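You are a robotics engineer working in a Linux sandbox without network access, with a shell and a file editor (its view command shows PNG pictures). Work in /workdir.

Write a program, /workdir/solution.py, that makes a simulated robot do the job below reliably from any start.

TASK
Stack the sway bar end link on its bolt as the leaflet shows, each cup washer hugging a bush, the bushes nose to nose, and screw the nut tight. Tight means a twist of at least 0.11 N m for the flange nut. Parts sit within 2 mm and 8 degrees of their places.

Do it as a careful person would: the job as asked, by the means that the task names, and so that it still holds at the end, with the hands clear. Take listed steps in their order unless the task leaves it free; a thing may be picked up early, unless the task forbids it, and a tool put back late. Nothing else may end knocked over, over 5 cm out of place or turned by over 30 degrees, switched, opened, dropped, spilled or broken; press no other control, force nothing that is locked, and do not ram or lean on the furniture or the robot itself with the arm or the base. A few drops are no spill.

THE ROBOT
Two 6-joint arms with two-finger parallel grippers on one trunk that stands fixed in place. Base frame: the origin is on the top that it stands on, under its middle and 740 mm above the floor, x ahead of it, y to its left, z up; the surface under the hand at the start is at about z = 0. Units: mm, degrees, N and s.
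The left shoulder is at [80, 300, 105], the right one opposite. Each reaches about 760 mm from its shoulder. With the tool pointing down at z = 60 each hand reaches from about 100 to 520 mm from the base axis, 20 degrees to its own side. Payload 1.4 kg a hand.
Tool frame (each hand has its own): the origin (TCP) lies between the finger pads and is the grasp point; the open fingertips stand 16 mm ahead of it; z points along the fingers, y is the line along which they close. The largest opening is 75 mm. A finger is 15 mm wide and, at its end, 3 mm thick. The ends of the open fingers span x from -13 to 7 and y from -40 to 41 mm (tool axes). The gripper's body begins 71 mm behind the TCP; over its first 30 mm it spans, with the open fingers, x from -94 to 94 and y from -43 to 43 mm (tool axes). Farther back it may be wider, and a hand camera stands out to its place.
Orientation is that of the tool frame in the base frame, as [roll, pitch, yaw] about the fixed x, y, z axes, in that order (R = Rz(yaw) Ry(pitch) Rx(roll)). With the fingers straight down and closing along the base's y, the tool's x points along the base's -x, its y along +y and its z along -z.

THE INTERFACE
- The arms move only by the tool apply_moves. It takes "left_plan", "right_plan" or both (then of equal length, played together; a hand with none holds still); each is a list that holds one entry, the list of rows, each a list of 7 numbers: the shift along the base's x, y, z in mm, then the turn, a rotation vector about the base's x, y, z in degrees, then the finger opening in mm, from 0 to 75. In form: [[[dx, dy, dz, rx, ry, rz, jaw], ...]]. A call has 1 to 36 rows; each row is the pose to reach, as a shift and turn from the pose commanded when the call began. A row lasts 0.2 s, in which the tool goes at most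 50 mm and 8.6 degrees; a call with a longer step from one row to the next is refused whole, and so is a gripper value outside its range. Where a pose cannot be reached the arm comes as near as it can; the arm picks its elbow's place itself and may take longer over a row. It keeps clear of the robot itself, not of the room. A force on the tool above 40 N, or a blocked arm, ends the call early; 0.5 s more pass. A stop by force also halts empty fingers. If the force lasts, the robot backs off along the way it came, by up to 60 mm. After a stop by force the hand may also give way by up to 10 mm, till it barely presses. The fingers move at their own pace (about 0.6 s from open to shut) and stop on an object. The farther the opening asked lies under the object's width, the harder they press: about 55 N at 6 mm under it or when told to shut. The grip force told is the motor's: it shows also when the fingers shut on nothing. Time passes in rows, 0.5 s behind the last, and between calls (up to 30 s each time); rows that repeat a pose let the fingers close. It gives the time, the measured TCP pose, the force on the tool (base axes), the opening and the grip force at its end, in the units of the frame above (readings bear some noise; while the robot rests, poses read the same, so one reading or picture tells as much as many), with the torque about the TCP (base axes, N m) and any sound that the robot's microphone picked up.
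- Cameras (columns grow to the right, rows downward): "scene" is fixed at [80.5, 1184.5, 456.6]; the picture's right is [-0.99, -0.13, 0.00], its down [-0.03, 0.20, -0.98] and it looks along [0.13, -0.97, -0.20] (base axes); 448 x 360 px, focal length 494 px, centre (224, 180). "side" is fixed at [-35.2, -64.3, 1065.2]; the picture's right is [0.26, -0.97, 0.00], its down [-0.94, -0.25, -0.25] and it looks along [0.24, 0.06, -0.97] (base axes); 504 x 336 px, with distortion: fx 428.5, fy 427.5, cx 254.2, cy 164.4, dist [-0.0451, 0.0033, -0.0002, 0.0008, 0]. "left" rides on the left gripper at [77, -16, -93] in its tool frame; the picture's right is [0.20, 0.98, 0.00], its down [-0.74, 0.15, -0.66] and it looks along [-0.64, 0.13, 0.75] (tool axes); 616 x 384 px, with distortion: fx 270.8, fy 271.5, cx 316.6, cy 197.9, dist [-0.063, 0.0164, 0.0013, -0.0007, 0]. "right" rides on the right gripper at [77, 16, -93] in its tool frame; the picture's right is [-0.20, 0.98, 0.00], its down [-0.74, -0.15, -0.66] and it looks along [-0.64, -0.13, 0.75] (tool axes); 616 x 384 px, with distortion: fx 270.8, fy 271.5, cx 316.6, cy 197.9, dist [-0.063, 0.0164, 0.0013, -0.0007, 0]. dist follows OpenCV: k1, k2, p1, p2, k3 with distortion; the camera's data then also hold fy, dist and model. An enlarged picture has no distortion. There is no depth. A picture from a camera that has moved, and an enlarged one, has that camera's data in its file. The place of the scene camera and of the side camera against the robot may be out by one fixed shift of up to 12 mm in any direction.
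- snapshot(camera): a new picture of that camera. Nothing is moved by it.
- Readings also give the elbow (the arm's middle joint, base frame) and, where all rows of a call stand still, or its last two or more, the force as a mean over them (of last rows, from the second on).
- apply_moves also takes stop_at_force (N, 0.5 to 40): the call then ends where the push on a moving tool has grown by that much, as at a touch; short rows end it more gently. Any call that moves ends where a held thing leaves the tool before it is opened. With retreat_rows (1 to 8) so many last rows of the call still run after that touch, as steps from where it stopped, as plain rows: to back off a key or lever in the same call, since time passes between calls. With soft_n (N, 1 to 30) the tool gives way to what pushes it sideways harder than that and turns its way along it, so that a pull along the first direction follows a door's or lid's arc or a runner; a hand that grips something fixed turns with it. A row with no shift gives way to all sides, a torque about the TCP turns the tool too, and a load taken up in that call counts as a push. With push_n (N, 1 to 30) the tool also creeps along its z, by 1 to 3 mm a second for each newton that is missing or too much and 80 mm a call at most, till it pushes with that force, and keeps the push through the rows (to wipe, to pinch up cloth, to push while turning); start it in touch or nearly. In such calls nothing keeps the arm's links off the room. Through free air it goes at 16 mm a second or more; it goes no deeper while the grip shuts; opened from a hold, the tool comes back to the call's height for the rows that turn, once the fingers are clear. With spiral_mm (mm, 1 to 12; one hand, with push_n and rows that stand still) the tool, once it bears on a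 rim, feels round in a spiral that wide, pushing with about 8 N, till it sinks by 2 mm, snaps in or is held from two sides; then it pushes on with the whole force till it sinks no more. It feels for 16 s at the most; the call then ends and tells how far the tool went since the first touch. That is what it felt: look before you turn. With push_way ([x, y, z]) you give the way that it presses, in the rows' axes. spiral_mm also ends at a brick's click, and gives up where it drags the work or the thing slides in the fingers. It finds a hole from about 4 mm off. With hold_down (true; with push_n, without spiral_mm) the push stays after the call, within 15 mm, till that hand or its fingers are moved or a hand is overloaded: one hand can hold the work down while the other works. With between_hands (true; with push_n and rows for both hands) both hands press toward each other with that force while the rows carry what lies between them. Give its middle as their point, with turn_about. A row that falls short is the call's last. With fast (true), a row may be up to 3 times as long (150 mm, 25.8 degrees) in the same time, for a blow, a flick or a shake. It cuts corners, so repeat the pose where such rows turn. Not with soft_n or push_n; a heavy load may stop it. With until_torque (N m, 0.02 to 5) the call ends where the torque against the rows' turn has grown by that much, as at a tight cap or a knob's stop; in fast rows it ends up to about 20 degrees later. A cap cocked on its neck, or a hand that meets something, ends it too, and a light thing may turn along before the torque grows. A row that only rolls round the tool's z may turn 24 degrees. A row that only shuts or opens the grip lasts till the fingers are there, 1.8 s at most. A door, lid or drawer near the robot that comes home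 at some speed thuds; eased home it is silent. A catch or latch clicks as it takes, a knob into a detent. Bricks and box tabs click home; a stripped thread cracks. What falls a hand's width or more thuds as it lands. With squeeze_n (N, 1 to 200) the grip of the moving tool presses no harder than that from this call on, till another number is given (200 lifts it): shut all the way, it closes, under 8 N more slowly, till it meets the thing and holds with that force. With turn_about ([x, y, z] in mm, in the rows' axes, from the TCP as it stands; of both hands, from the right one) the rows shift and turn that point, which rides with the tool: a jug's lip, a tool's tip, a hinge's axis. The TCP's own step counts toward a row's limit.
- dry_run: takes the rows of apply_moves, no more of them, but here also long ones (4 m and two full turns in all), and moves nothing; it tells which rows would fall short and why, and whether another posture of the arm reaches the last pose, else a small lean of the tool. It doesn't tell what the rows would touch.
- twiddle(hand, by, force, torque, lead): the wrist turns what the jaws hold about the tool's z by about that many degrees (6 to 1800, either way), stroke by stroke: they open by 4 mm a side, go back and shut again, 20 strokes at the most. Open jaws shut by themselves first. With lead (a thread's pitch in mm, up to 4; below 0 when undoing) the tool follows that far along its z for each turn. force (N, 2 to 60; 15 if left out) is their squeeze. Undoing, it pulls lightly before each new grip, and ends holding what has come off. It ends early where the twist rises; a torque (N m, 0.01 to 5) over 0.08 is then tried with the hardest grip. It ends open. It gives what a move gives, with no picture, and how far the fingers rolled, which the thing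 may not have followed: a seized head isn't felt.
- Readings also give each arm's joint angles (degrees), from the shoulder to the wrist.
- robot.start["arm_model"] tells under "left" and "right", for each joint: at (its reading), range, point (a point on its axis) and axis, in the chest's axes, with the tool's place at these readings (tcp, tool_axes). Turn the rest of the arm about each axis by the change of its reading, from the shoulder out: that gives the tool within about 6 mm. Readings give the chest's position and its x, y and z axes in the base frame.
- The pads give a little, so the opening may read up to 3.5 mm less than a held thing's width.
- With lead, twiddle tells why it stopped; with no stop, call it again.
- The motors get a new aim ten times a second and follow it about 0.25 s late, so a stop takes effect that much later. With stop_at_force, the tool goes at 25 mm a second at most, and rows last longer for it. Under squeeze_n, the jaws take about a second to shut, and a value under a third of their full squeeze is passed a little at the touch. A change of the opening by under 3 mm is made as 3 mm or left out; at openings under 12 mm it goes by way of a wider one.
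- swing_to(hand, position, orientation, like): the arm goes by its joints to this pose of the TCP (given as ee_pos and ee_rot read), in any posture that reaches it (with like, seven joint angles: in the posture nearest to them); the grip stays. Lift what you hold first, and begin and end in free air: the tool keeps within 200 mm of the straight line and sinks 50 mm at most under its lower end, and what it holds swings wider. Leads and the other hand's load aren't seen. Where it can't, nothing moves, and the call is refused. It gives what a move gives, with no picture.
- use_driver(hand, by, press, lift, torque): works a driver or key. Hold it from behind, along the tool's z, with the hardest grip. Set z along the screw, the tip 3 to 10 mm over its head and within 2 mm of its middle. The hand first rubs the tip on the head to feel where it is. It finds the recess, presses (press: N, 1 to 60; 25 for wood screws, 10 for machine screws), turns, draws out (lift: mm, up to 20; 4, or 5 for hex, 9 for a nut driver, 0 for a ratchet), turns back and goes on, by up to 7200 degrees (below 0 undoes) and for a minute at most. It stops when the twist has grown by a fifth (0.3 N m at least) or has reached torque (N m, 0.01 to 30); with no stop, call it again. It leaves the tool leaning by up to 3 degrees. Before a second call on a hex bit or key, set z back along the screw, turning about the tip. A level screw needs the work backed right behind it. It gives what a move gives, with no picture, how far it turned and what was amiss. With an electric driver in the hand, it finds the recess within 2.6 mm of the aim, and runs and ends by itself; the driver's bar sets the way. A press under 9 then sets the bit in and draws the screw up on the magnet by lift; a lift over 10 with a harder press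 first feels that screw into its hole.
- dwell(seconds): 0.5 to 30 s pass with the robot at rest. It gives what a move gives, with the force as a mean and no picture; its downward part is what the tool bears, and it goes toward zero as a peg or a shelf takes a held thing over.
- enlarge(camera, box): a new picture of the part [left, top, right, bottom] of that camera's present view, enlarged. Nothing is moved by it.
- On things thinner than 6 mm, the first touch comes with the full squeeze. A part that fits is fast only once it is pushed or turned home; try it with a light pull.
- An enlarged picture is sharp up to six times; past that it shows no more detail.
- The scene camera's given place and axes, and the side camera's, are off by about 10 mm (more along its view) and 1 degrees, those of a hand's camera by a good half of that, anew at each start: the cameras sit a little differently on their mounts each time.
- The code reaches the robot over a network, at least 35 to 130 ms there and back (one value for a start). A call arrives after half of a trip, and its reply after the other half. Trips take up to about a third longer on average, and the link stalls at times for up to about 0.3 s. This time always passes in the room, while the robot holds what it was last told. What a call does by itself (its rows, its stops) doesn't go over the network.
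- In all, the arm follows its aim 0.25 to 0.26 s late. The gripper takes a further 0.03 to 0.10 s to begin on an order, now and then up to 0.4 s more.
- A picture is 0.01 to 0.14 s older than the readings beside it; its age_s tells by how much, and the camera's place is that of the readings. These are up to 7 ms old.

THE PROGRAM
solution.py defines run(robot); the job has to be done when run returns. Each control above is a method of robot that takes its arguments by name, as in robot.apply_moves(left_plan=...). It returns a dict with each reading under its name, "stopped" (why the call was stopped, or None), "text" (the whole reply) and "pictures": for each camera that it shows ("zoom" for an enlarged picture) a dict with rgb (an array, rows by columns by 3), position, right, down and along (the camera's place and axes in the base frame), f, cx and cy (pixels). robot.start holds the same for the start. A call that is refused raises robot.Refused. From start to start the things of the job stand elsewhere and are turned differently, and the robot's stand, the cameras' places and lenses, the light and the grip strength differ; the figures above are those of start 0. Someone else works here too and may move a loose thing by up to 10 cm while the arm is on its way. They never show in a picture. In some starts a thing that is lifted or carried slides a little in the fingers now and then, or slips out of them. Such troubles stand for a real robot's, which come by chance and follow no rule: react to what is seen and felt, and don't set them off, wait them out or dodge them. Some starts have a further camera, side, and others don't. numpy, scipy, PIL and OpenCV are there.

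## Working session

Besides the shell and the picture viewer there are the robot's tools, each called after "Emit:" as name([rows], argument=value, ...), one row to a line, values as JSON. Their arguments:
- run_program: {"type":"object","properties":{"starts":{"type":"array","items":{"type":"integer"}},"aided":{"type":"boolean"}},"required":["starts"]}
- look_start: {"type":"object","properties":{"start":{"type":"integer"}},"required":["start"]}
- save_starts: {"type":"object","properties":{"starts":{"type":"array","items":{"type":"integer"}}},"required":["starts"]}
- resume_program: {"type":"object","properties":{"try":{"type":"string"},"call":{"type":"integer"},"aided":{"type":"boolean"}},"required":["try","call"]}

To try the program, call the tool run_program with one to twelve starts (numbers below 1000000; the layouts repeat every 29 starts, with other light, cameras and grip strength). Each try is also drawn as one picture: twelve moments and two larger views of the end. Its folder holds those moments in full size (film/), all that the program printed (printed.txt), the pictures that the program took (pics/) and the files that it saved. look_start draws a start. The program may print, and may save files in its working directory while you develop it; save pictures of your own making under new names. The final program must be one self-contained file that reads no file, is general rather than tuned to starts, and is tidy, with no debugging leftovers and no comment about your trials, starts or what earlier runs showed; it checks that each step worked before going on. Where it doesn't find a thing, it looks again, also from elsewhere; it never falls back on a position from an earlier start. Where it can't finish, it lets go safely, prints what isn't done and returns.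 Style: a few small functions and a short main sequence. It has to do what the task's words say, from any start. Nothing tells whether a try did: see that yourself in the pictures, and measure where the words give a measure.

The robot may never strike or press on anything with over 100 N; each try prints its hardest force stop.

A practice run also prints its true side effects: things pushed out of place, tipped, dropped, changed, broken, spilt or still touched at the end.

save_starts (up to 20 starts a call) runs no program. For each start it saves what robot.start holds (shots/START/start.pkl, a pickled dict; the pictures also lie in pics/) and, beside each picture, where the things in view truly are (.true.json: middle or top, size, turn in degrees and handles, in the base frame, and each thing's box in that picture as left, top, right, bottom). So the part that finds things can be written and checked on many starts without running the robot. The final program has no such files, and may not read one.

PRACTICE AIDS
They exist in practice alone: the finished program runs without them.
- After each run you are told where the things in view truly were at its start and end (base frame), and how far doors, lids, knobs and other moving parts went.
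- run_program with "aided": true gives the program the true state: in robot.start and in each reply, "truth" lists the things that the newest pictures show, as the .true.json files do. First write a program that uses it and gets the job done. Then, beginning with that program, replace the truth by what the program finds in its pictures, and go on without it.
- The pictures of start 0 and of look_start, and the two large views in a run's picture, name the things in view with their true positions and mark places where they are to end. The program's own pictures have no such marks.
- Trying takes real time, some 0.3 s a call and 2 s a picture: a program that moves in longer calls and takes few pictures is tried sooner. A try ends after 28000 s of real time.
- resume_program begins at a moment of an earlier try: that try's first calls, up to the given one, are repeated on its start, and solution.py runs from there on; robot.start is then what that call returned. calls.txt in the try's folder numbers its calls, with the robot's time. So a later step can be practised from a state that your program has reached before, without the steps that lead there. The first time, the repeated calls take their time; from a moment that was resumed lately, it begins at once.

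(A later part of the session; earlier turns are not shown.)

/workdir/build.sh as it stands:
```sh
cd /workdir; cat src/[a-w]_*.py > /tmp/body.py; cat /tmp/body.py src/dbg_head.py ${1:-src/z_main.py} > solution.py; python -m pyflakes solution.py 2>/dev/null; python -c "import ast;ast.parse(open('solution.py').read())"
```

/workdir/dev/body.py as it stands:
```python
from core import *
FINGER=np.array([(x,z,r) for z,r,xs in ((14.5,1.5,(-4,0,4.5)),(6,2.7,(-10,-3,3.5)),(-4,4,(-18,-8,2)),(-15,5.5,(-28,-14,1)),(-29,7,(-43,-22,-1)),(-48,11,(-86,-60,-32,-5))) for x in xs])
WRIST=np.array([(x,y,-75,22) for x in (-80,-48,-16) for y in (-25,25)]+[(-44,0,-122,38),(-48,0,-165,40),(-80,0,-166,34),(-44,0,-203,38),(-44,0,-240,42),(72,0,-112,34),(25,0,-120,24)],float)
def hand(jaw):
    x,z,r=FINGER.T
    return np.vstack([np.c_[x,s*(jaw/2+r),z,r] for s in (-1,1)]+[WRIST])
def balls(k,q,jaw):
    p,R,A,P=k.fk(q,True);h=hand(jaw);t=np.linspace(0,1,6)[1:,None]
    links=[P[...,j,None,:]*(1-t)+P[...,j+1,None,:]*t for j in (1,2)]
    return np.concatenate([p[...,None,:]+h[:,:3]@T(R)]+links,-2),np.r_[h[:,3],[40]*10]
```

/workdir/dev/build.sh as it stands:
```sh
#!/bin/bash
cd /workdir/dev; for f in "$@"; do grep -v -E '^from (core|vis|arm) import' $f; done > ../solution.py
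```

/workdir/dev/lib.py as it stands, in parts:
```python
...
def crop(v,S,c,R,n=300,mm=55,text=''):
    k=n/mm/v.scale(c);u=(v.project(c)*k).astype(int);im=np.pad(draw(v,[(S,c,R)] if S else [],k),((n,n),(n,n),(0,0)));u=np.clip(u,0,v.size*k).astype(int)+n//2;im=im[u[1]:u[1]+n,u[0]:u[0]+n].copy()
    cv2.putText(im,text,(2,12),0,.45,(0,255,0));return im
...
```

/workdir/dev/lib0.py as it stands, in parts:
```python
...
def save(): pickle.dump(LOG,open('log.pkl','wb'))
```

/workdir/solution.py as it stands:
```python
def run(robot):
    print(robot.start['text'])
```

```bash
cd /workdir && sh build.sh; grep -n "# D" solution.py | head -50; cat src/dbg_head* 2>/dev/null | head -60 || ls src
```

```text
242:                note('stopped', self.side, self.reply['stopped'], self.q, self.goal)  # D
687:    note('calibrated', len(i), np.median(np.abs(miss)), miss[-12:], '\n', errors.reshape(2, -1))  # D
884:                note('travel', arm.side, goal, len(path) - 2)  # D
887:            note('out of reach', path)  # D
929:        note('look', point, arm.side, _)  # D
984:        note('map', self.tip, [b.centre for b in self.slabs], len(coloured), len(tinged), len(metal))  # D
1013:        keep('find', view, part, spot=place)  # D
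1152:            note('plan', kind, grasp.way, for_bolt, arm.side, cost, grasp.part.centre, q, grasp.jaw, grasp.yaw, angle(-grasp.R[:, 2] * grasp.way, UP), -grasp.p @ grasp.R)  # D
1154:        note('refused', for_bolt, arm.side, cost, q.round(), arm.other.q.round())  # D
1202:        keep('before', view, seen, was=part.centre)  # D
1209:        note('made up', arm.pose[0] - grasp.pose()[0], arm.reply[arm.side + '_ft_force'])  # D
1211:        note('gripped', arm.width, arm.reply[arm.side + '_grasp_force'], arm.pose[0] - grasp.pose()[0], arm.reply[arm.side + '_ft_force'])  # D
1237:        for tag, view, part in zip(('held', 'beside'), views, parts): keep(tag, view, part, tool=arm.pose, width=arm.width)  # D
1254:    note('hand over', cost[i], gaps[i], LEANS[k[i]], at[i], turned[i])  # D
1265:    note('meeting', q, cost)  # D
1289:    note('put down', places[best], room[i[best]])  # D
1347:        note('align', off, angle(part.R[:, 2] * way, UP), aside, bench.tip, part.end(way) - bench.tip, height, arm.pose[0] - p)  # D
1353:            note('aligned', arm.pose[0] - p)  # D
1361:    note('entered', arm.pose[0] - p, arm.reply[arm.side + '_ft_force'])  # D
1369:            note('wiggled', radius, arm.pose[0] - p, arm.reply[arm.side + '_ft_force'])  # D
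1379:    keep('on', view, part); note('on', view.passing(part.end(way), bench.tip) - bench.tip, angle(part.R[:, 2] * way, UP))  # D
1392:                note('carried', arm.pose[0] - arm.chain.pose(arm.goal)[0], arm.reply[arm.side + '_ft_force'], arm.reply[arm.side + '_torque'])  # D
1407:        keep('seat', view, seen)  # D
1408:        note('seat', view.passing(seen.centre, part.centre) - part.centre, coloured_as(view, kind, seen.body()))  # D
1438:    keep('nut', view, nut); keep('under', view, washer); note('nut gap', level - under - 9, level)  # D
1466:    note('stroke', by, arm.pose[0] - p, axis, arm.reply[arm.side + '_ft_force'], arm.reply[arm.side + '_torque'], arm.width)  # D
1489:            note('regrip', n, arm.width, arm.pose[0] - p, lag)  # D
1580:            note('TROUBLE', trouble)  # D
1581:            if arguments: checkpoint(arguments[0], f'trouble{len(_CALLS)}')  # D
1586:    robot = Recorder(robot)  # D
1591:            checkpoint(bench, len(bench.stack))  # D
import pickle as _pk, time as _tm
np.set_printoptions(precision=2, suppress=True, linewidth=220)
_OUT = [None]
_CALLS = []
def note(*a):
    if _OUT[0] is None: _OUT[0] = open('log.txt', 'w')
    print(f'[{len(_CALLS)} {_tm.process_time():.0f}]', *[round(float(x), 2) if isinstance(x, (float, np.floating)) else x for x in a], file=_OUT[0], flush=True)
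class Recorder:
    def __init__(s, robot):
        s.robot, s.start, s.Refused = robot, robot.start, robot.Refused
        _pk.dump(robot.start, open('start.pkl', 'wb')); s.f = open('calls.pkl', 'wb')
    def __getattr__(s, name):
        def call(**kw):
            r = getattr(s.robot, name)(**kw)
            slim = dict(r, pictures={k: {a: b for a, b in p.items() if a != 'rgb'} for k, p in r.get('pictures', {}).items()})
            _CALLS.append(name); _pk.dump((name, kw, slim), s.f); s.f.flush()
            return r
        return call


_KEPT = [None]
def keep(tag, view, part, **more):
    if _KEPT[0] is None: _KEPT[0] = open('kept.pkl', 'wb')
    if part is not None: note(tag, part.kind, part.centre, part.R[:, 2], part.share)
    elif tag != 'bolt': note(tag, None)
    _pk.dump(dict(more, tag=tag, call=len(_CALLS), side=view.arm.side, png=cv2.imencode('.png', view.rgb)[1], K=view.K, eye=view.eye, R=view.R, tint=view.arm.tint, part=part and (part.kind, part.centre, part.R, part.share)), _KEPT[0]); _KEPT[0].flush()


def checkpoint(bench, name, *more):
    robots = [a.robot for a in bench.arms]
    for a in bench.arms: a.robot = None; a.reply = dict(a.reply, pictures={})
    _pk.dump(_freeze((bench, more)), open(f'state_{name}.pkl', 'wb')); note('checkpoint', name, len(_CALLS))
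    for a, r in zip(bench.arms, robots): a.robot = r
def _named():
    return {k: v for k, v in globals().items() if isinstance(v, (type, Shape, Block)) and k[0] != '_'}
def _freeze(x):
    import io
    f = io.BytesIO(); p = _pk.Pickler(f); ids = {id(v): k for k, v in _named().items()}
    p.persistent_id = lambda o: ids.get(id(o)); p.dump(x); return f.getvalue()
def restore(robot, path):
    import io
    u = _pk.Unpickler(io.BytesIO(_pk.load(open(path, 'rb')))); u.persistent_load = _named().get
    bench, more = u.load()
    for a in bench.arms: a.robot = robot
    return (bench,) + more
```

Emit:
run_program(starts=[93])

```text
start 93: the program ran to its end; ended at 1111 s after 626 calls; force stops 0; side effects: none; picture: runs/039_start93/film.png
truly, at the start (base frame, mm): cup washer middle [240.0, 268.0, 27.0], turned -89.0 degrees; blue link bush middle [359.0, -76.0, 10.0], turned -110.0 degrees; blue link bush middle [287.0, -281.0, 22.0], turned -83.0 degrees; cup washer middle [241.0, 208.0, 24.0], turned -89.0 degrees; spacer tube middle [216.0, -31.0, 23.0], turned 121.0 degrees; cup washer middle [297.0, 209.0, 27.0], turned -89.0 degrees; yellow link bush middle [340.0, 73.0, 10.0], turned -136.0 degrees; yellow link bush middle [343.0, -274.0, 22.0], turned -83.0 degrees; cup washer middle [296.0, 269.0, 24.0], turned -89.0 degrees; flange nut middle [383.0, 248.0, 6.0], turned 159.0 degrees; bush board middle [307.0, -218.0, 11.0], turned -83.0 degrees; washer board middle [269.0, 209.0, 15.0], turned -89.0 degrees; end link leaflet middle [565.0, 82.0, 133.0], turned -101.0 degrees
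truly, at the end (base frame, mm): cup washer middle [305.0, -30.0, 135.0], turned 163.0 degrees; blue link bush middle [305.0, -30.0, 56.0], turned -101.0 degrees; blue link bush middle [305.0, -30.0, 75.0], turned -97.0 degrees; cup washer middle [305.0, -30.0, 84.0], turned 154.0 degrees; spacer tube middle [305.0, -30.0, 110.0], turned 178.0 degrees; cup washer middle [305.0, -30.0, 48.0], turned -38.0 degrees; yellow link bush middle [305.0, -30.0, 144.0], turned 171.0 degrees; yellow link bush middle [305.0, -30.0, 163.0], turned -94.0 degrees; cup washer middle [304.0, -30.0, 172.0], turned 168.0 degrees; flange nut middle [305.0, -30.0, 181.0], turned 76.0 degrees; bush board middle [306.0, -218.0, 11.0], turned -83.0 degrees; washer board middle [268.0, 209.0, 15.0], turned -89.0 degrees; end link leaflet middle [565.0, 82.0, 133.0], turned -101.0 degrees
The end link is stacked and its nut is tight.
```

```bash
cd /workdir && cat > solution.py <<'E'
def run(robot):
    print(robot.start['text'])
E
python3 - <<'E'
def seq(d):
    L=[l.split() for l in open(d+'/calls.txt')]
    t=0;o=[]
    for n,s,_,k in L:
        s=float(s)
        o.append((int(n),k,s-t));t=s
    return o
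for d in ('runs/035_start93','runs/039_start93'):
    o=seq(d)[:445]
    line=''
    for n,k,dt in o:
        if n%20==1: line+=f'\n{n}: '
        line+= {'dry_run':'d','enlarge':'Z','snapshot':'S'}.get(k,f'{dt:.1f}')+' '
    print(d,line)
E
grep -E "plan|checkpoint|stopped|TROUBLE" runs/039_start93/log.txt | cut -c1-130
```

```text
runs/035_start93 
1: 2.6 1.9 2.6 2.0 3.7 S 2.6 S 2.4 S 3.0 S 5.2 S 3.8 S 3.0 S 2.8 S 
21: 2.4 S 3.1 S 3.4 S 2.5 S 4.2 S 2.8 S 3.2 3.8 S 2.6 S 2.3 S 3.0 
41: S 5.2 S 3.8 S 2.9 S 2.8 S 2.4 S 3.2 S 3.4 S 2.6 S 4.2 S 2.7 
61: S 3.2 d 2.3 Z d 2.0 Z d 2.4 Z d 3.0 Z Z d 2.2 Z d 2.2 
81: Z d 2.2 Z d 2.4 Z d 2.4 Z Z d 2.0 Z d 1.8 Z d 2.3 Z 
101: d 2.7 Z d 2.0 Z d 1.9 Z d 2.4 Z d 2.2 Z Z d 2.4 Z d 
121: 2.2 Z d 2.4 Z Z d 1.9 Z d 1.9 Z d 2.1 Z d 1.9 Z d 2.1 
141: d 1.1 d 4.0 Z 4.3 2.5 1.2 1.8 d 3.8 2.5 d 1.7 Z 1.8 4.2 Z Z 4.8 
161: 4.1 4.2 3.2 Z 4.4 1.2 2.6 1.1 d 2.3 Z d 2.4 d 1.2 d 2.8 Z 4.3 2.6 
181: 0.8 0.7 0.8 0.7 0.9 1.8 d 2.5 2.0 Z 1.7 4.2 Z Z 4.9 Z Z 4.9 3.3 7.2 
201: Z 4.4 1.2 2.5 1.2 d 2.2 2.7 Z d 1.1 d 2.6 2.3 Z 4.2 2.6 1.1 1.8 d 
221: 2.7 2.4 Z 1.9 4.2 Z Z 4.8 3.4 7.2 Z 4.4 1.2 2.8 1.1 d 2.8 2.3 Z d 
241: 2.4 d 1.2 d 4.4 2.4 Z 4.2 2.6 1.2 1.7 d 3.0 3.5 d 2.0 3.1 Z 1.9 4.1 
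261: Z Z 4.7 Z Z 4.7 4.2 3.3 7.2 Z 4.4 1.2 2.5 1.2 d 1.9 Z d 2.6 d 
281: 1.6 d 3.2 2.1 Z 4.3 2.5 1.4 1.7 d 2.2 2.7 2.8 Z 2.0 4.2 Z Z 4.8 3.4 
301: Z 4.5 1.1 2.6 1.2 d 2.1 Z d 2.4 d 1.2 d 4.4 Z 4.3 2.6 1.2 1.7 d 
321: 4.4 2.3 d 2.6 3.1 Z 2.0 4.1 Z Z 4.9 3.2 7.1 Z 3.7 1.1 2.6 1.2 d 1.8 
341: Z d 1.2 d 2.7 Z 4.4 2.5 1.2 1.8 d 2.8 2.0 d 2.0 Z 2.1 4.2 Z Z 
361: 5.0 4.2 4.2 3.1 Z 3.4 1.2 2.6 1.1 Z d 2.5 d 1.2 d 2.8 3.2 Z 4.3 2.6 
381: 1.6 1.8 d 2.9 2.4 Z 1.9 4.2 Z Z 3.9 7.4 Z 2.3 1.2 2.5 1.2 d 2.0 Z 
401: d 2.1 d 1.2 d 5.0 Z 4.2 2.6 1.5 1.8 d 4.3 1.8 d 2.3 2.2 Z 1.9 4.2 
421: Z Z 3.7 Z 1.0 1.2 2.5 1.2 Z d 1.3 d 3.6 Z 4.3 2.6 1.1 1.8 d 2.5 
441: 0.9 1.0 d 2.4 d 
runs/039_start93 
1: 2.6 1.9 2.6 2.0 3.7 S 2.6 S 2.4 S 3.0 S 5.1 S 3.8 S 3.0 S 2.8 S 
21: 2.3 S 3.2 S 3.4 S 2.5 S 4.2 S 2.8 S 3.2 3.8 S 2.6 S 2.4 S 3.0 
41: S 5.2 S 3.8 S 3.0 S 2.7 S 2.4 S 3.2 S 3.4 S 2.6 S 4.2 S 2.7 
61: S 3.2 d 2.3 Z d 1.9 Z d 2.4 Z d 2.8 Z d 1.9 Z d 2.2 Z 
81: Z Z d 2.3 Z d 2.0 2.3 Z d 1.8 Z d 2.1 Z Z d 2.4 Z d 
101: 2.9 Z Z Z Z d 2.2 Z d 1.9 Z d 2.4 Z d 2.0 2.5 Z d 2.1 
121: Z d 2.4 2.5 Z d 2.4 1.9 Z d 2.2 Z d 2.4 Z d 1.9 Z d 2.8 
141: d 1.2 d 2.2 3.9 Z 4.3 2.6 1.7 1.7 d 3.3 2.4 Z 2.0 4.2 Z Z 4.9 3.1 
161: Z 4.4 1.2 2.6 1.1 d 2.2 2.4 Z d 2.5 2.4 d 1.2 d 3.0 Z 4.3 2.5 0.8 
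181: 0.7 0.8 0.8 1.1 2.0 d 2.7 2.4 Z 1.9 4.1 Z Z 4.3 Z 4.5 1.4 2.5 1.2 d 
201: 3.4 2.9 Z d 1.1 d 2.5 Z 4.2 2.6 1.2 1.7 d 3.0 2.1 Z 2.0 4.1 Z Z 
221: 4.1 Z 4.5 1.1 2.8 1.2 d 2.5 3.0 Z d 2.5 d 1.1 d 4.3 Z 4.2 2.6 1.1 
241: 1.8 d 4.3 2.2 Z 2.6 4.2 Z Z 4.5 3.2 7.1 7.2 7.2 2.3 Z 1.2 4.2 Z Z 
261: 4.6 Z Z 4.7 Z Z 4.9 Z Z 4.6 3.1 Z 4.4 1.2 2.5 1.2 d 1.9 Z d 
281: 2.8 d 1.6 d 2.6 2.7 Z 4.3 2.5 1.2 1.8 d 2.2 3.4 1.9 Z 1.9 4.2 Z Z 
301: 3.9 Z 4.5 1.1 2.7 1.2 d 2.1 Z d 2.4 d 1.2 d 4.4 Z 4.3 2.6 1.2 1.7 
321: d 4.8 1.9 Z 1.9 4.2 Z Z 4.8 Z Z 4.0 Z 3.6 1.2 2.5 1.2 d 1.8 Z 
341: d 1.1 d 3.1 Z 4.3 2.6 0.9 1.2 1.9 d 2.6 2.8 Z 2.0 4.2 Z Z 5.1 4.1 
361: 4.2 4.2 4.1 3.2 Z 3.4 1.2 2.6 1.1 d 2.0 Z d 2.4 d 1.2 d 3.0 Z 4.2 
381: 2.6 1.2 1.7 d 2.6 2.5 Z 2.0 4.2 Z Z 4.9 3.2 Z 2.3 1.1 2.6 1.1 d 1.9 
401: Z d 2.4 d 1.2 d 4.4 Z 4.3 2.5 1.2 1.8 d 4.2 2.0 Z 1.8 4.2 Z Z 
421: 4.6 4.2 3.2 Z 1.1 1.1 2.6 1.2 d 2.0 Z d 1.1 d 4.1 Z 4.3 2.5 0.8 0.8 
441: 0.7 0.8 1.1 1.8 d 
[138 32] checkpoint 0 138
[141 34] plan washer 1 True left -0.87 [295.69 204.68  29.12] [ 11.11   0.61 124.3   58.19  62.12 -94.76] 47.3 -54.26 30.0 [ 0.85 
[169 36] checkpoint 1 169
[173 37] plan blue bush 1 True right -0.33 [357.74 -82.6    8.27] [ 35.2    8.41 122.58  18.64  83.55  -6.67] 42.0 47.69 30.0 [-0.
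[203 40] checkpoint 2 203
[204 41] plan blue bush -1 True right 0.51 [ 283.27 -287.45   21.45] [ -4.27 -13.88 138.14  43.17  66.63 -57.2 ] 42.0 47.61 25.0 [
[230 43] checkpoint 3 230
[233 45] plan washer -1 True left -0.31 [239.41 204.18  26.1 ] [ 42.18 -10.8  135.96  57.76 121.41  94.42] 47.3 -54.01 30.0 [-1.85
[279 48] checkpoint 4 279
[282 50] plan tube -1 True right -0.58 [214.41 -34.74  20.55] [ 68.6   13.34 109.44  60.94 116.33  97.52] 30.0 47.54 30.0 [ 4.5   
[309 51] checkpoint 5 309
[312 53] plan washer 1 True left -0.16 [238.93 263.63  29.11] [ 28.05 -17.17 138.83  60.93 122.15  93.66] 47.3 -53.96 30.0 [ 0.85 
[340 56] checkpoint 6 340
[341 57] plan yellow bush 1 True left -0.47 [338.62  68.53   9.74] [ 45.12  10.63 118.52  28.82 111.57  39.07] 42.0 -53.94 30.0 [-
[372 60] checkpoint 7 372
[375 60] plan yellow bush -1 True right -0.13 [ 339.54 -280.08   21.58] [ -4.12  -4.57 131.78  35.15  63.86 -51.73] 42.0 47.57 30.
[401 62] checkpoint 8 401
[404 64] plan washer -1 True left -0.09 [294.14 264.11  25.47] [ 20.04 -12.68 138.11  42.13 118.94  62.7 ] 47.3 -53.95 30.0 [-1.85
[431 65] checkpoint 9 431
[432 66] plan nut 1 True left -0.0 [383.43 242.74   4.98] [ 19.97   4.47 127.26  28.59 120.91  53.07] 31.0 -23.96 35.0 [ 2.02 -0. 
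[612 70] stopped left stopped in row 5 (left hand): the torque grew by the amount asked; the commanded pose is now the measured on
[613 70] stopped left stopped in row 3 (left hand): the torque grew by the amount asked; the commanded pose is now the measured on
```

Emit:
resume_program(try="035_start93", call=333)

```text
start 93: the program ran to its end; ended at 569 s after 0 calls; force stops 1, the hardest at 40 N; side effects: link washer00 is still touched; picture: runs/040_start93/film.png
truly, at the start (base frame, mm): cup washer middle [240.0, 268.0, 27.0], turned -89.0 degrees; blue link bush middle [359.0, -76.0, 10.0], turned -110.0 degrees; blue link bush middle [287.0, -281.0, 22.0], turned -83.0 degrees; cup washer middle [241.0, 208.0, 24.0], turned -89.0 degrees; spacer tube middle [216.0, -31.0, 23.0], turned 121.0 degrees; cup washer middle [297.0, 209.0, 27.0], turned -89.0 degrees; yellow link bush middle [340.0, 73.0, 10.0], turned -136.0 degrees; yellow link bush middle [343.0, -274.0, 22.0], turned -83.0 degrees; cup washer middle [296.0, 269.0, 24.0], turned -89.0 degrees; flange nut middle [383.0, 248.0, 6.0], turned 159.0 degrees; bush board middle [307.0, -218.0, 11.0], turned -83.0 degrees; washer board middle [269.0, 209.0, 15.0], turned -89.0 degrees; end link leaflet middle [565.0, 82.0, 133.0], turned -101.0 degrees
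truly, at the end (base frame, mm): cup washer middle [306.0, -31.0, 184.0], turned 153.0 degrees; blue link bush middle [305.0, -30.0, 56.0], turned -107.0 degrees; blue link bush middle [305.0, -30.0, 75.0], turned -87.0 degrees; cup washer middle [305.0, -30.0, 84.0], turned 165.0 degrees; spacer tube middle [305.0, -30.0, 110.0], turned 159.0 degrees; cup washer middle [305.0, -30.0, 47.0], turned 164.0 degrees; yellow link bush middle [340.0, 73.0, 10.0], turned -136.0 degrees; yellow link bush middle [342.0, -274.0, 22.0], turned -83.0 degrees; cup washer middle [295.0, 269.0, 24.0], turned -89.0 degrees; flange nut middle [383.0, 248.0, 6.0], turned 159.0 degrees; bush board middle [307.0, -218.0, 11.0], turned -83.0 degrees; end link leaflet middle [565.0, 82.0, 133.0], turned -101.0 degrees; washer board middle [269.0, 209.0, 15.0], turned -89.0 degrees
clock: 568.7
left_ee_pos: [306.2, -23.5, 197.3]
left_ee_rot: [-178.1, 30.8, 129.4]
left_ft_force: [0.2, -0.4, 0.3]
left_torque: [-0.01, -0.01, 0.01]
left_gripper_width: 33.0
left_grasp_force: 50.8
left_joint angles: [52.1, 12.5, 0.0, 76.7, 60.0, 88.9, 1.3]
left_elbow: [107.0, 238.9, 363.2]
right_ee_pos: [241.2, -156.6, 164.8]
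right_ee_rot: [124.5, -20.7, 169.3]
right_ft_force: [0.0, -0.1, 0.8]
right_torque: [-0.03, 0.01, -0.01]
right_gripper_width: 74.9
right_grasp_force: 0.0
right_joint angles: [-1.2, -6.1, 0.0, 122.9, 70.0, 32.2, 16.7]
right_elbow: [51.9, -299.9, 367.9]
left joints allow a turn about the tool's z of: [120.0, -120.0]
chest position: [0.1, -0.1, 104.9]
chest axes: [[1.0, 0.0, 0.0], [0.0, 1.0, 0.0], [0.0, 0.0, 1.0]]
stops so far: 1, the hardest at 40 N
```

Emit:
resume_program(try="035_start93", call=184)

```text
start 93: the program ran to its end; ended at 276 s after 0 calls; force stops 0; side effects: none; picture: runs/041_start93/film.png
truly, at the start (base frame, mm): cup washer middle [240.0, 268.0, 27.0], turned -89.0 degrees; blue link bush middle [359.0, -76.0, 10.0], turned -110.0 degrees; blue link bush middle [287.0, -281.0, 22.0], turned -83.0 degrees; cup washer middle [241.0, 208.0, 24.0], turned -89.0 degrees; spacer tube middle [216.0, -31.0, 23.0], turned 121.0 degrees; cup washer middle [297.0, 209.0, 27.0], turned -89.0 degrees; yellow link bush middle [340.0, 73.0, 10.0], turned -136.0 degrees; yellow link bush middle [343.0, -274.0, 22.0], turned -83.0 degrees; cup washer middle [296.0, 269.0, 24.0], turned -89.0 degrees; flange nut middle [383.0, 248.0, 6.0], turned 159.0 degrees; bush board middle [307.0, -218.0, 11.0], turned -83.0 degrees; washer board middle [269.0, 209.0, 15.0], turned -89.0 degrees; end link leaflet middle [565.0, 82.0, 133.0], turned -101.0 degrees
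truly, at the end (base frame, mm): cup washer middle [240.0, 268.0, 27.0], turned -89.0 degrees; blue link bush middle [359.0, -76.0, 10.0], turned -110.0 degrees; blue link bush middle [287.0, -281.0, 22.0], turned -83.0 degrees; cup washer middle [241.0, 208.0, 24.0], turned -89.0 degrees; spacer tube middle [216.0, -31.0, 23.0], turned 121.0 degrees; cup washer middle [305.0, -30.0, 48.0], turned 164.0 degrees; yellow link bush middle [340.0, 73.0, 10.0], turned -136.0 degrees; yellow link bush middle [343.0, -274.0, 22.0], turned -83.0 degrees; cup washer middle [296.0, 269.0, 24.0], turned -89.0 degrees; flange nut middle [383.0, 248.0, 6.0], turned 159.0 degrees; bush board middle [307.0, -218.0, 11.0], turned -83.0 degrees; end link leaflet middle [565.0, 82.0, 133.0], turned -101.0 degrees; washer board middle [269.0, 209.0, 15.0], turned -89.0 degrees
clock: 276.0
left_ee_pos: [256.2, 118.0, 268.7]
left_ee_rot: [-175.2, 41.6, 119.3]
left_ft_force: [0.6, -0.7, 0.9]
left_torque: [-0.01, -0.03, 0.03]
left_gripper_width: 74.9
left_grasp_force: 0.1
left_joint angles: [32.4, -17.8, 0.0, 91.8, 69.9, 67.3, -22.6]
left_elbow: [9.0, 331.9, 356.2]
right_ee_pos: [349.1, -79.4, 27.5]
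right_ee_rot: [177.8, 30.8, -132.8]
right_ft_force: [-6.4, -9.8, 16.8]
right_torque: [0.15, 0.31, 0.21]
right_gripper_width: 41.9
right_grasp_force: 0.0
right_joint angles: [34.8, 7.5, 0.0, 122.1, 20.6, 81.5, -10.8]
right_elbow: [104.9, -268.9, 366.9]
right joints allow a turn about the tool's z of: [130.0, -110.0]
chest position: [0.1, -0.1, 104.9]
chest axes: [[1.0, 0.0, 0.0002], [0.0, 1.0, -0.0001], [-0.0002, 0.0001, 1.0]]
```

Emit:
resume_program(try="035_start93", call=185)

```text
start 93: the program ran to its end; ended at 277 s after 0 calls; force stops 1, the hardest at 40 N; side effects: link bush00 is still touched; picture: runs/042_start93/film.png
truly, at the start (base frame, mm): cup washer middle [240.0, 268.0, 27.0], turned -89.0 degrees; blue link bush middle [359.0, -76.0, 10.0], turned -110.0 degrees; blue link bush middle [287.0, -281.0, 22.0], turned -83.0 degrees; cup washer middle [241.0, 208.0, 24.0], turned -89.0 degrees; spacer tube middle [216.0, -31.0, 23.0], turned 121.0 degrees; cup washer middle [297.0, 209.0, 27.0], turned -89.0 degrees; yellow link bush middle [340.0, 73.0, 10.0], turned -136.0 degrees; yellow link bush middle [343.0, -274.0, 22.0], turned -83.0 degrees; cup washer middle [296.0, 269.0, 24.0], turned -89.0 degrees; flange nut middle [383.0, 248.0, 6.0], turned 159.0 degrees; bush board middle [307.0, -218.0, 11.0], turned -83.0 degrees; washer board middle [269.0, 209.0, 15.0], turned -89.0 degrees; end link leaflet middle [565.0, 82.0, 133.0], turned -101.0 degrees
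truly, at the end (base frame, mm): cup washer middle [240.0, 268.0, 27.0], turned -89.0 degrees; blue link bush middle [361.0, -66.0, 10.0], turned -107.0 degrees; blue link bush middle [287.0, -281.0, 22.0], turned -83.0 degrees; cup washer middle [241.0, 208.0, 24.0], turned -89.0 degrees; spacer tube middle [216.0, -31.0, 23.0], turned 121.0 degrees; cup washer middle [305.0, -30.0, 48.0], turned 164.0 degrees; yellow link bush middle [340.0, 73.0, 10.0], turned -136.0 degrees; yellow link bush middle [343.0, -274.0, 22.0], turned -83.0 degrees; cup washer middle [296.0, 269.0, 24.0], turned -89.0 degrees; flange nut middle [383.0, 248.0, 6.0], turned 159.0 degrees; bush board middle [307.0, -218.0, 11.0], turned -83.0 degrees; end link leaflet middle [565.0, 82.0, 133.0], turned -101.0 degrees; washer board middle [269.0, 209.0, 15.0], turned -89.0 degrees
clock: 276.9
left_ee_pos: [256.2, 117.8, 268.7]
left_ee_rot: [-175.2, 41.6, 119.3]
left_ft_force: [0.1, -0.1, 0.1]
left_mean force: [0.27, -0.74, 0.71]
left_torque: [-0.01, 0.01, -0.01]
left_gripper_width: 74.9
left_grasp_force: 0.1
left_joint angles: [32.4, -17.8, 0.0, 91.8, 69.9, 67.3, -22.6]
left_elbow: [9.0, 331.9, 356.0]
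right_ee_pos: [350.8, -68.8, 28.7]
right_ee_rot: [177.1, 32.4, -132.1]
right_ft_force: [-0.2, -0.5, -0.2]
right_mean force: [-6.39, -7.7, 15.05]
right_torque: [-0.01, 0.0, 0.03]
right_gripper_width: 27.1
right_grasp_force: 50.9
right_joint angles: [35.5, 8.0, 0.0, 121.8, 18.9, 80.5, -10.6]
right_elbow: [106.0, -267.1, 366.0]
right joints allow a turn about the tool's z of: [130.0, -110.0]
chest position: [0.1, -0.1, 104.9]
chest axes: [[1.0, 0.0, 0.0], [0.0, 1.0, 0.0], [0.0, 0.0, 1.0]]
stops so far: 1, the hardest at 40 N
stopped in row 1 (right hand): the force on the tool passed its limit at 40 N (the readings are from after the stop); the commanded pose is now the measured one
```

```bash
cd /workdir && ls runs/042_start93/pics runs/041_start93/pics; ls runs/035_start93/pics/*.png | sed 's/.*\///' | awk -F_ '$1>190 && $1<225' | tr '\n' ' '; python3 - <<'E'
import glob,os
from PIL import Image
fs=sorted(glob.glob('runs/035_start93/pics/*.png'),key=lambda f:int(os.path.basename(f).split('_')[0]))
f=[x for x in fs if 200<=int(os.path.basename(x).split('_')[0])<=212]
print(f)
a=[Image.open(x).convert('RGB') for x in f[-2:]]
for d in ('041','042'):
    im=Image.open(f'runs/{d}_start93/film.png').convert('RGB').crop((640,600,1280,1000)).resize((616,384));a.append(im)
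im=Image.new('RGB',(1232,768))
for i,p in enumerate(a): im.paste(p.resize((616,384)),((i%2)*616,(i//2)*384))
im.save('/tmp/f93.png')
E
sed -n 690,800p solution_final_035.py
```

```text
193_zoom.png 201_zoom.png 209_zoom.png 222_zoom.png ['runs/035_start93/pics/201_zoom.png', 'runs/035_start93/pics/209_zoom.png']

# ---------------------------------------------------------------- what stands on the table

def past(a, b):
    """The distance from a corner's region, given those from its two sides; negative inside."""
    return np.hypot(np.maximum(a, 0), np.maximum(b, 0)) + np.minimum(np.maximum(a, b), 0)


class Block:
    """A box whose upright edges are rounded."""

    def __init__(self, centre, R, half, rounding=0):
        self.centre, self.R, self.half, self.rounding = np.array(centre, float), R, np.array(half, float), rounding

    def gap(self, points):
        out = np.abs((points - self.centre) @ self.R) - self.half
        return past(past(out[..., 0] + self.rounding, out[..., 1] + self.rounding) - self.rounding, out[..., 2])


def post(foot, radius, top):
    return Block([foot[0], foot[1], 0], np.eye(3), [radius, radius, top], radius)


def find_leaflet(spots):
    """The slab under the sloping plane that most spots lie on."""
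    spots = spots[(spots[:, 2] > 40) & (spots[:, 2] < 300) & (norm(spots, axis=1) < 1100)]
    if len(spots) < 100:
        raise Trouble('the leaflet was not found')
    a, b, c = np.random.default_rng(0).choice(spots, (3, 100))
    normals = unit(np.cross(b - a, c - a) + 1e-6)
    spots = spots[max(np.abs(normals @ spots.T - (normals * a).sum(1)[:, None]) < 4, key=np.sum)]
    normal = np.linalg.svd(spots - spots.mean(0), full_matrices=False)[2][2]
    normal *= np.sign(normal[2])
    level = unit(np.cross(UP, normal))
    R = np.c_[level, np.cross(normal, level), normal]
    centre = R @ np.percentile(spots @ R, [.3, 99.7], axis=0).mean(0) - 15 * normal
    return Block(centre + R[:, 1] * (120 - centre[2]) / R[2, 1], R, [210, 165, 18])


GRID = np.dstack(np.mgrid[70:600:2, -680:680:2, 0:1].astype(float)[..., 0])


def table_map(views, height):
    """What most views show on a level plane: three colours, how corner-like and how hole-like each place is."""
    layers, points = np.full((len(views),) + GRID.shape[:2] + (5,), np.nan, np.float16), GRID + height * UP
    for layer, view in zip(layers, views):
        pixels = view.project(points)
        shown = view.inside(pixels) & (unit(view.eye - points)[..., 2] > .55) & (sample(view.arm.mask, pixels) == 0)
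        colours = sample(view.colours, pixels)
        x, y = np.gradient(colours[..., 0])
        xx, xy, yy = [cv2.GaussianBlur(v, (0, 0), 3) for v in (x * x, x * y, y * y)]
        corner = 8 * np.sqrt(np.maximum(xx + yy - np.hypot(xx - yy, 2 * xy), 0))
        soft = cv2.GaussianBlur(colours[..., 0], (0, 0), 1.7)
        xx, xy, yy = [cv2.Sobel(soft, -1, *order, scale=2.5) for order in ((2, 0), (1, 1), (0, 2))]
        layer[shown] = np.dstack([colours, corner, xx + yy - np.hypot(xx - yy, 2 * xy)])[shown]
    layers.sort(0)
    count = np.isfinite(layers[..., :1]).sum(0, keepdims=True)
    middle = np.take_along_axis(layers, np.vstack([count, np.maximum(count - 1, 0)]) // 2, 0)
    return np.where(count > 1, middle, 0).mean(0, np.float32)


def balance(arm, views):
    """Learn where the open fingers hide the view, and the table's colour in this camera."""
    grey = np.percentile([view.colours[..., 0] for view in views], 70, axis=0)
    arm.mask = cv2.dilate((grey < np.median(grey) - .3).astype(np.uint8), np.ones((9, 9)))
    table = table_map(views, 0)[:170, :, :3]
    tint = np.median(table[np.any(table != 0, axis=2)], 0)
    arm.tint = arm.tint + tint
    for view in views:
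        view.colours -= tint


def find_slab(likeness, size, top):
    """The rectangle of this size that a map of likeness shows best, or None. It is wiped off the map."""
    around, fits = np.dstack(np.mgrid[-116:117:2, -116:117:2, 0:1].astype(float)[..., 0]), []
    for R in turn(np.arange(0, 180, 2.)[:, None] * UP):
        out = (np.abs(around @ R)[..., :2] - np.array(size) / 2).max(2)
        stamp = np.clip(-out, -1, 1) * (out < 8) * np.where(out > -8, 2.5, 1)
        _, match, _, at = cv2.minMaxLoc(cv2.filter2D(likeness, -1, stamp.astype(np.float32)))
        fits.append((match, GRID[at[::-1]], R))
    match, centre, R = max(fits, key=first)
    slab = Block(centre, R, [size[0] / 2, size[1] / 2, top])
    likeness[slab.gap(GRID) < 0] = 0
    return slab if match > size[0] * size[1] / 12 else None


def peaks(cue, least):
    rows, columns = np.nonzero((cue == ndimage.maximum_filter(cue, 11)) & (cue > least))
    order = np.argsort(-cue[rows, columns])
    return list(zip(rows[order], columns[order]))


def likely_spots(maps, free, screws):
    """Where parts may lie, the likeliest first: coloured spots, spots with only a tinge of colour, and spots of metal."""
    colour = cv2.GaussianBlur(np.clip(np.maximum(*tints(maps[23])) * 10, 0, 1), (0, 0), 4.5) * free
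    coloured, tinged = [[GRID[at] + 20 * UP for at in peaks(colour, least)] for least in (.15, .02)]
    for place, radius in [(place, 22) for place in coloured] + [(screw, 12) for screw in screws]:
        free = free & (norm((GRID - place)[..., :2], axis=2) > radius)
    cues = np.dstack([maps[10][..., 3], maps[23][..., 3], maps[45][..., 4], maps[55][..., 4]])
    metal = [GRID[at] + [8, 18, 23, 35][cues[at].argmax()] * UP for at in peaks(cues.max(2) * free, .3)]
    return coloured, tinged[len(coloured):], metal


# ---------------------------------------------------------------- moving among the things, and finding them

SURVEY = np.array([
    [30, -15, 85, 75, 80, 90], [20, -20, 100, 70, 75, 110], [15, 0, 90, 65, 45, 110], [-15, -25, 100, 82, 75, 110],
    [50, -20, 90, 70, 115, 35], [40, -15, 110, 25, 135, -50], [5, -25, 100, 80, 120, -65], [10, -30, 105, 80, 135, -100],
    [20, -10, 95, 70, 135, -110], [60, -20, 95, 80, 115, -110], [10, 25, 35, 65, 50, -110], [0, -20, 110, 30, 40, -90],
    [-15, -25, 105, 60, 65, -25], [25, -25, 90, 80, 70, -25]], float)
# With each attempt the survey's postures shift, and a closer look is taken from within other slopes.ls: cannot access 'runs/042_start93/pics': No such file or directory
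ls: cannot access 'runs/041_start93/pics': No such file or directory
```

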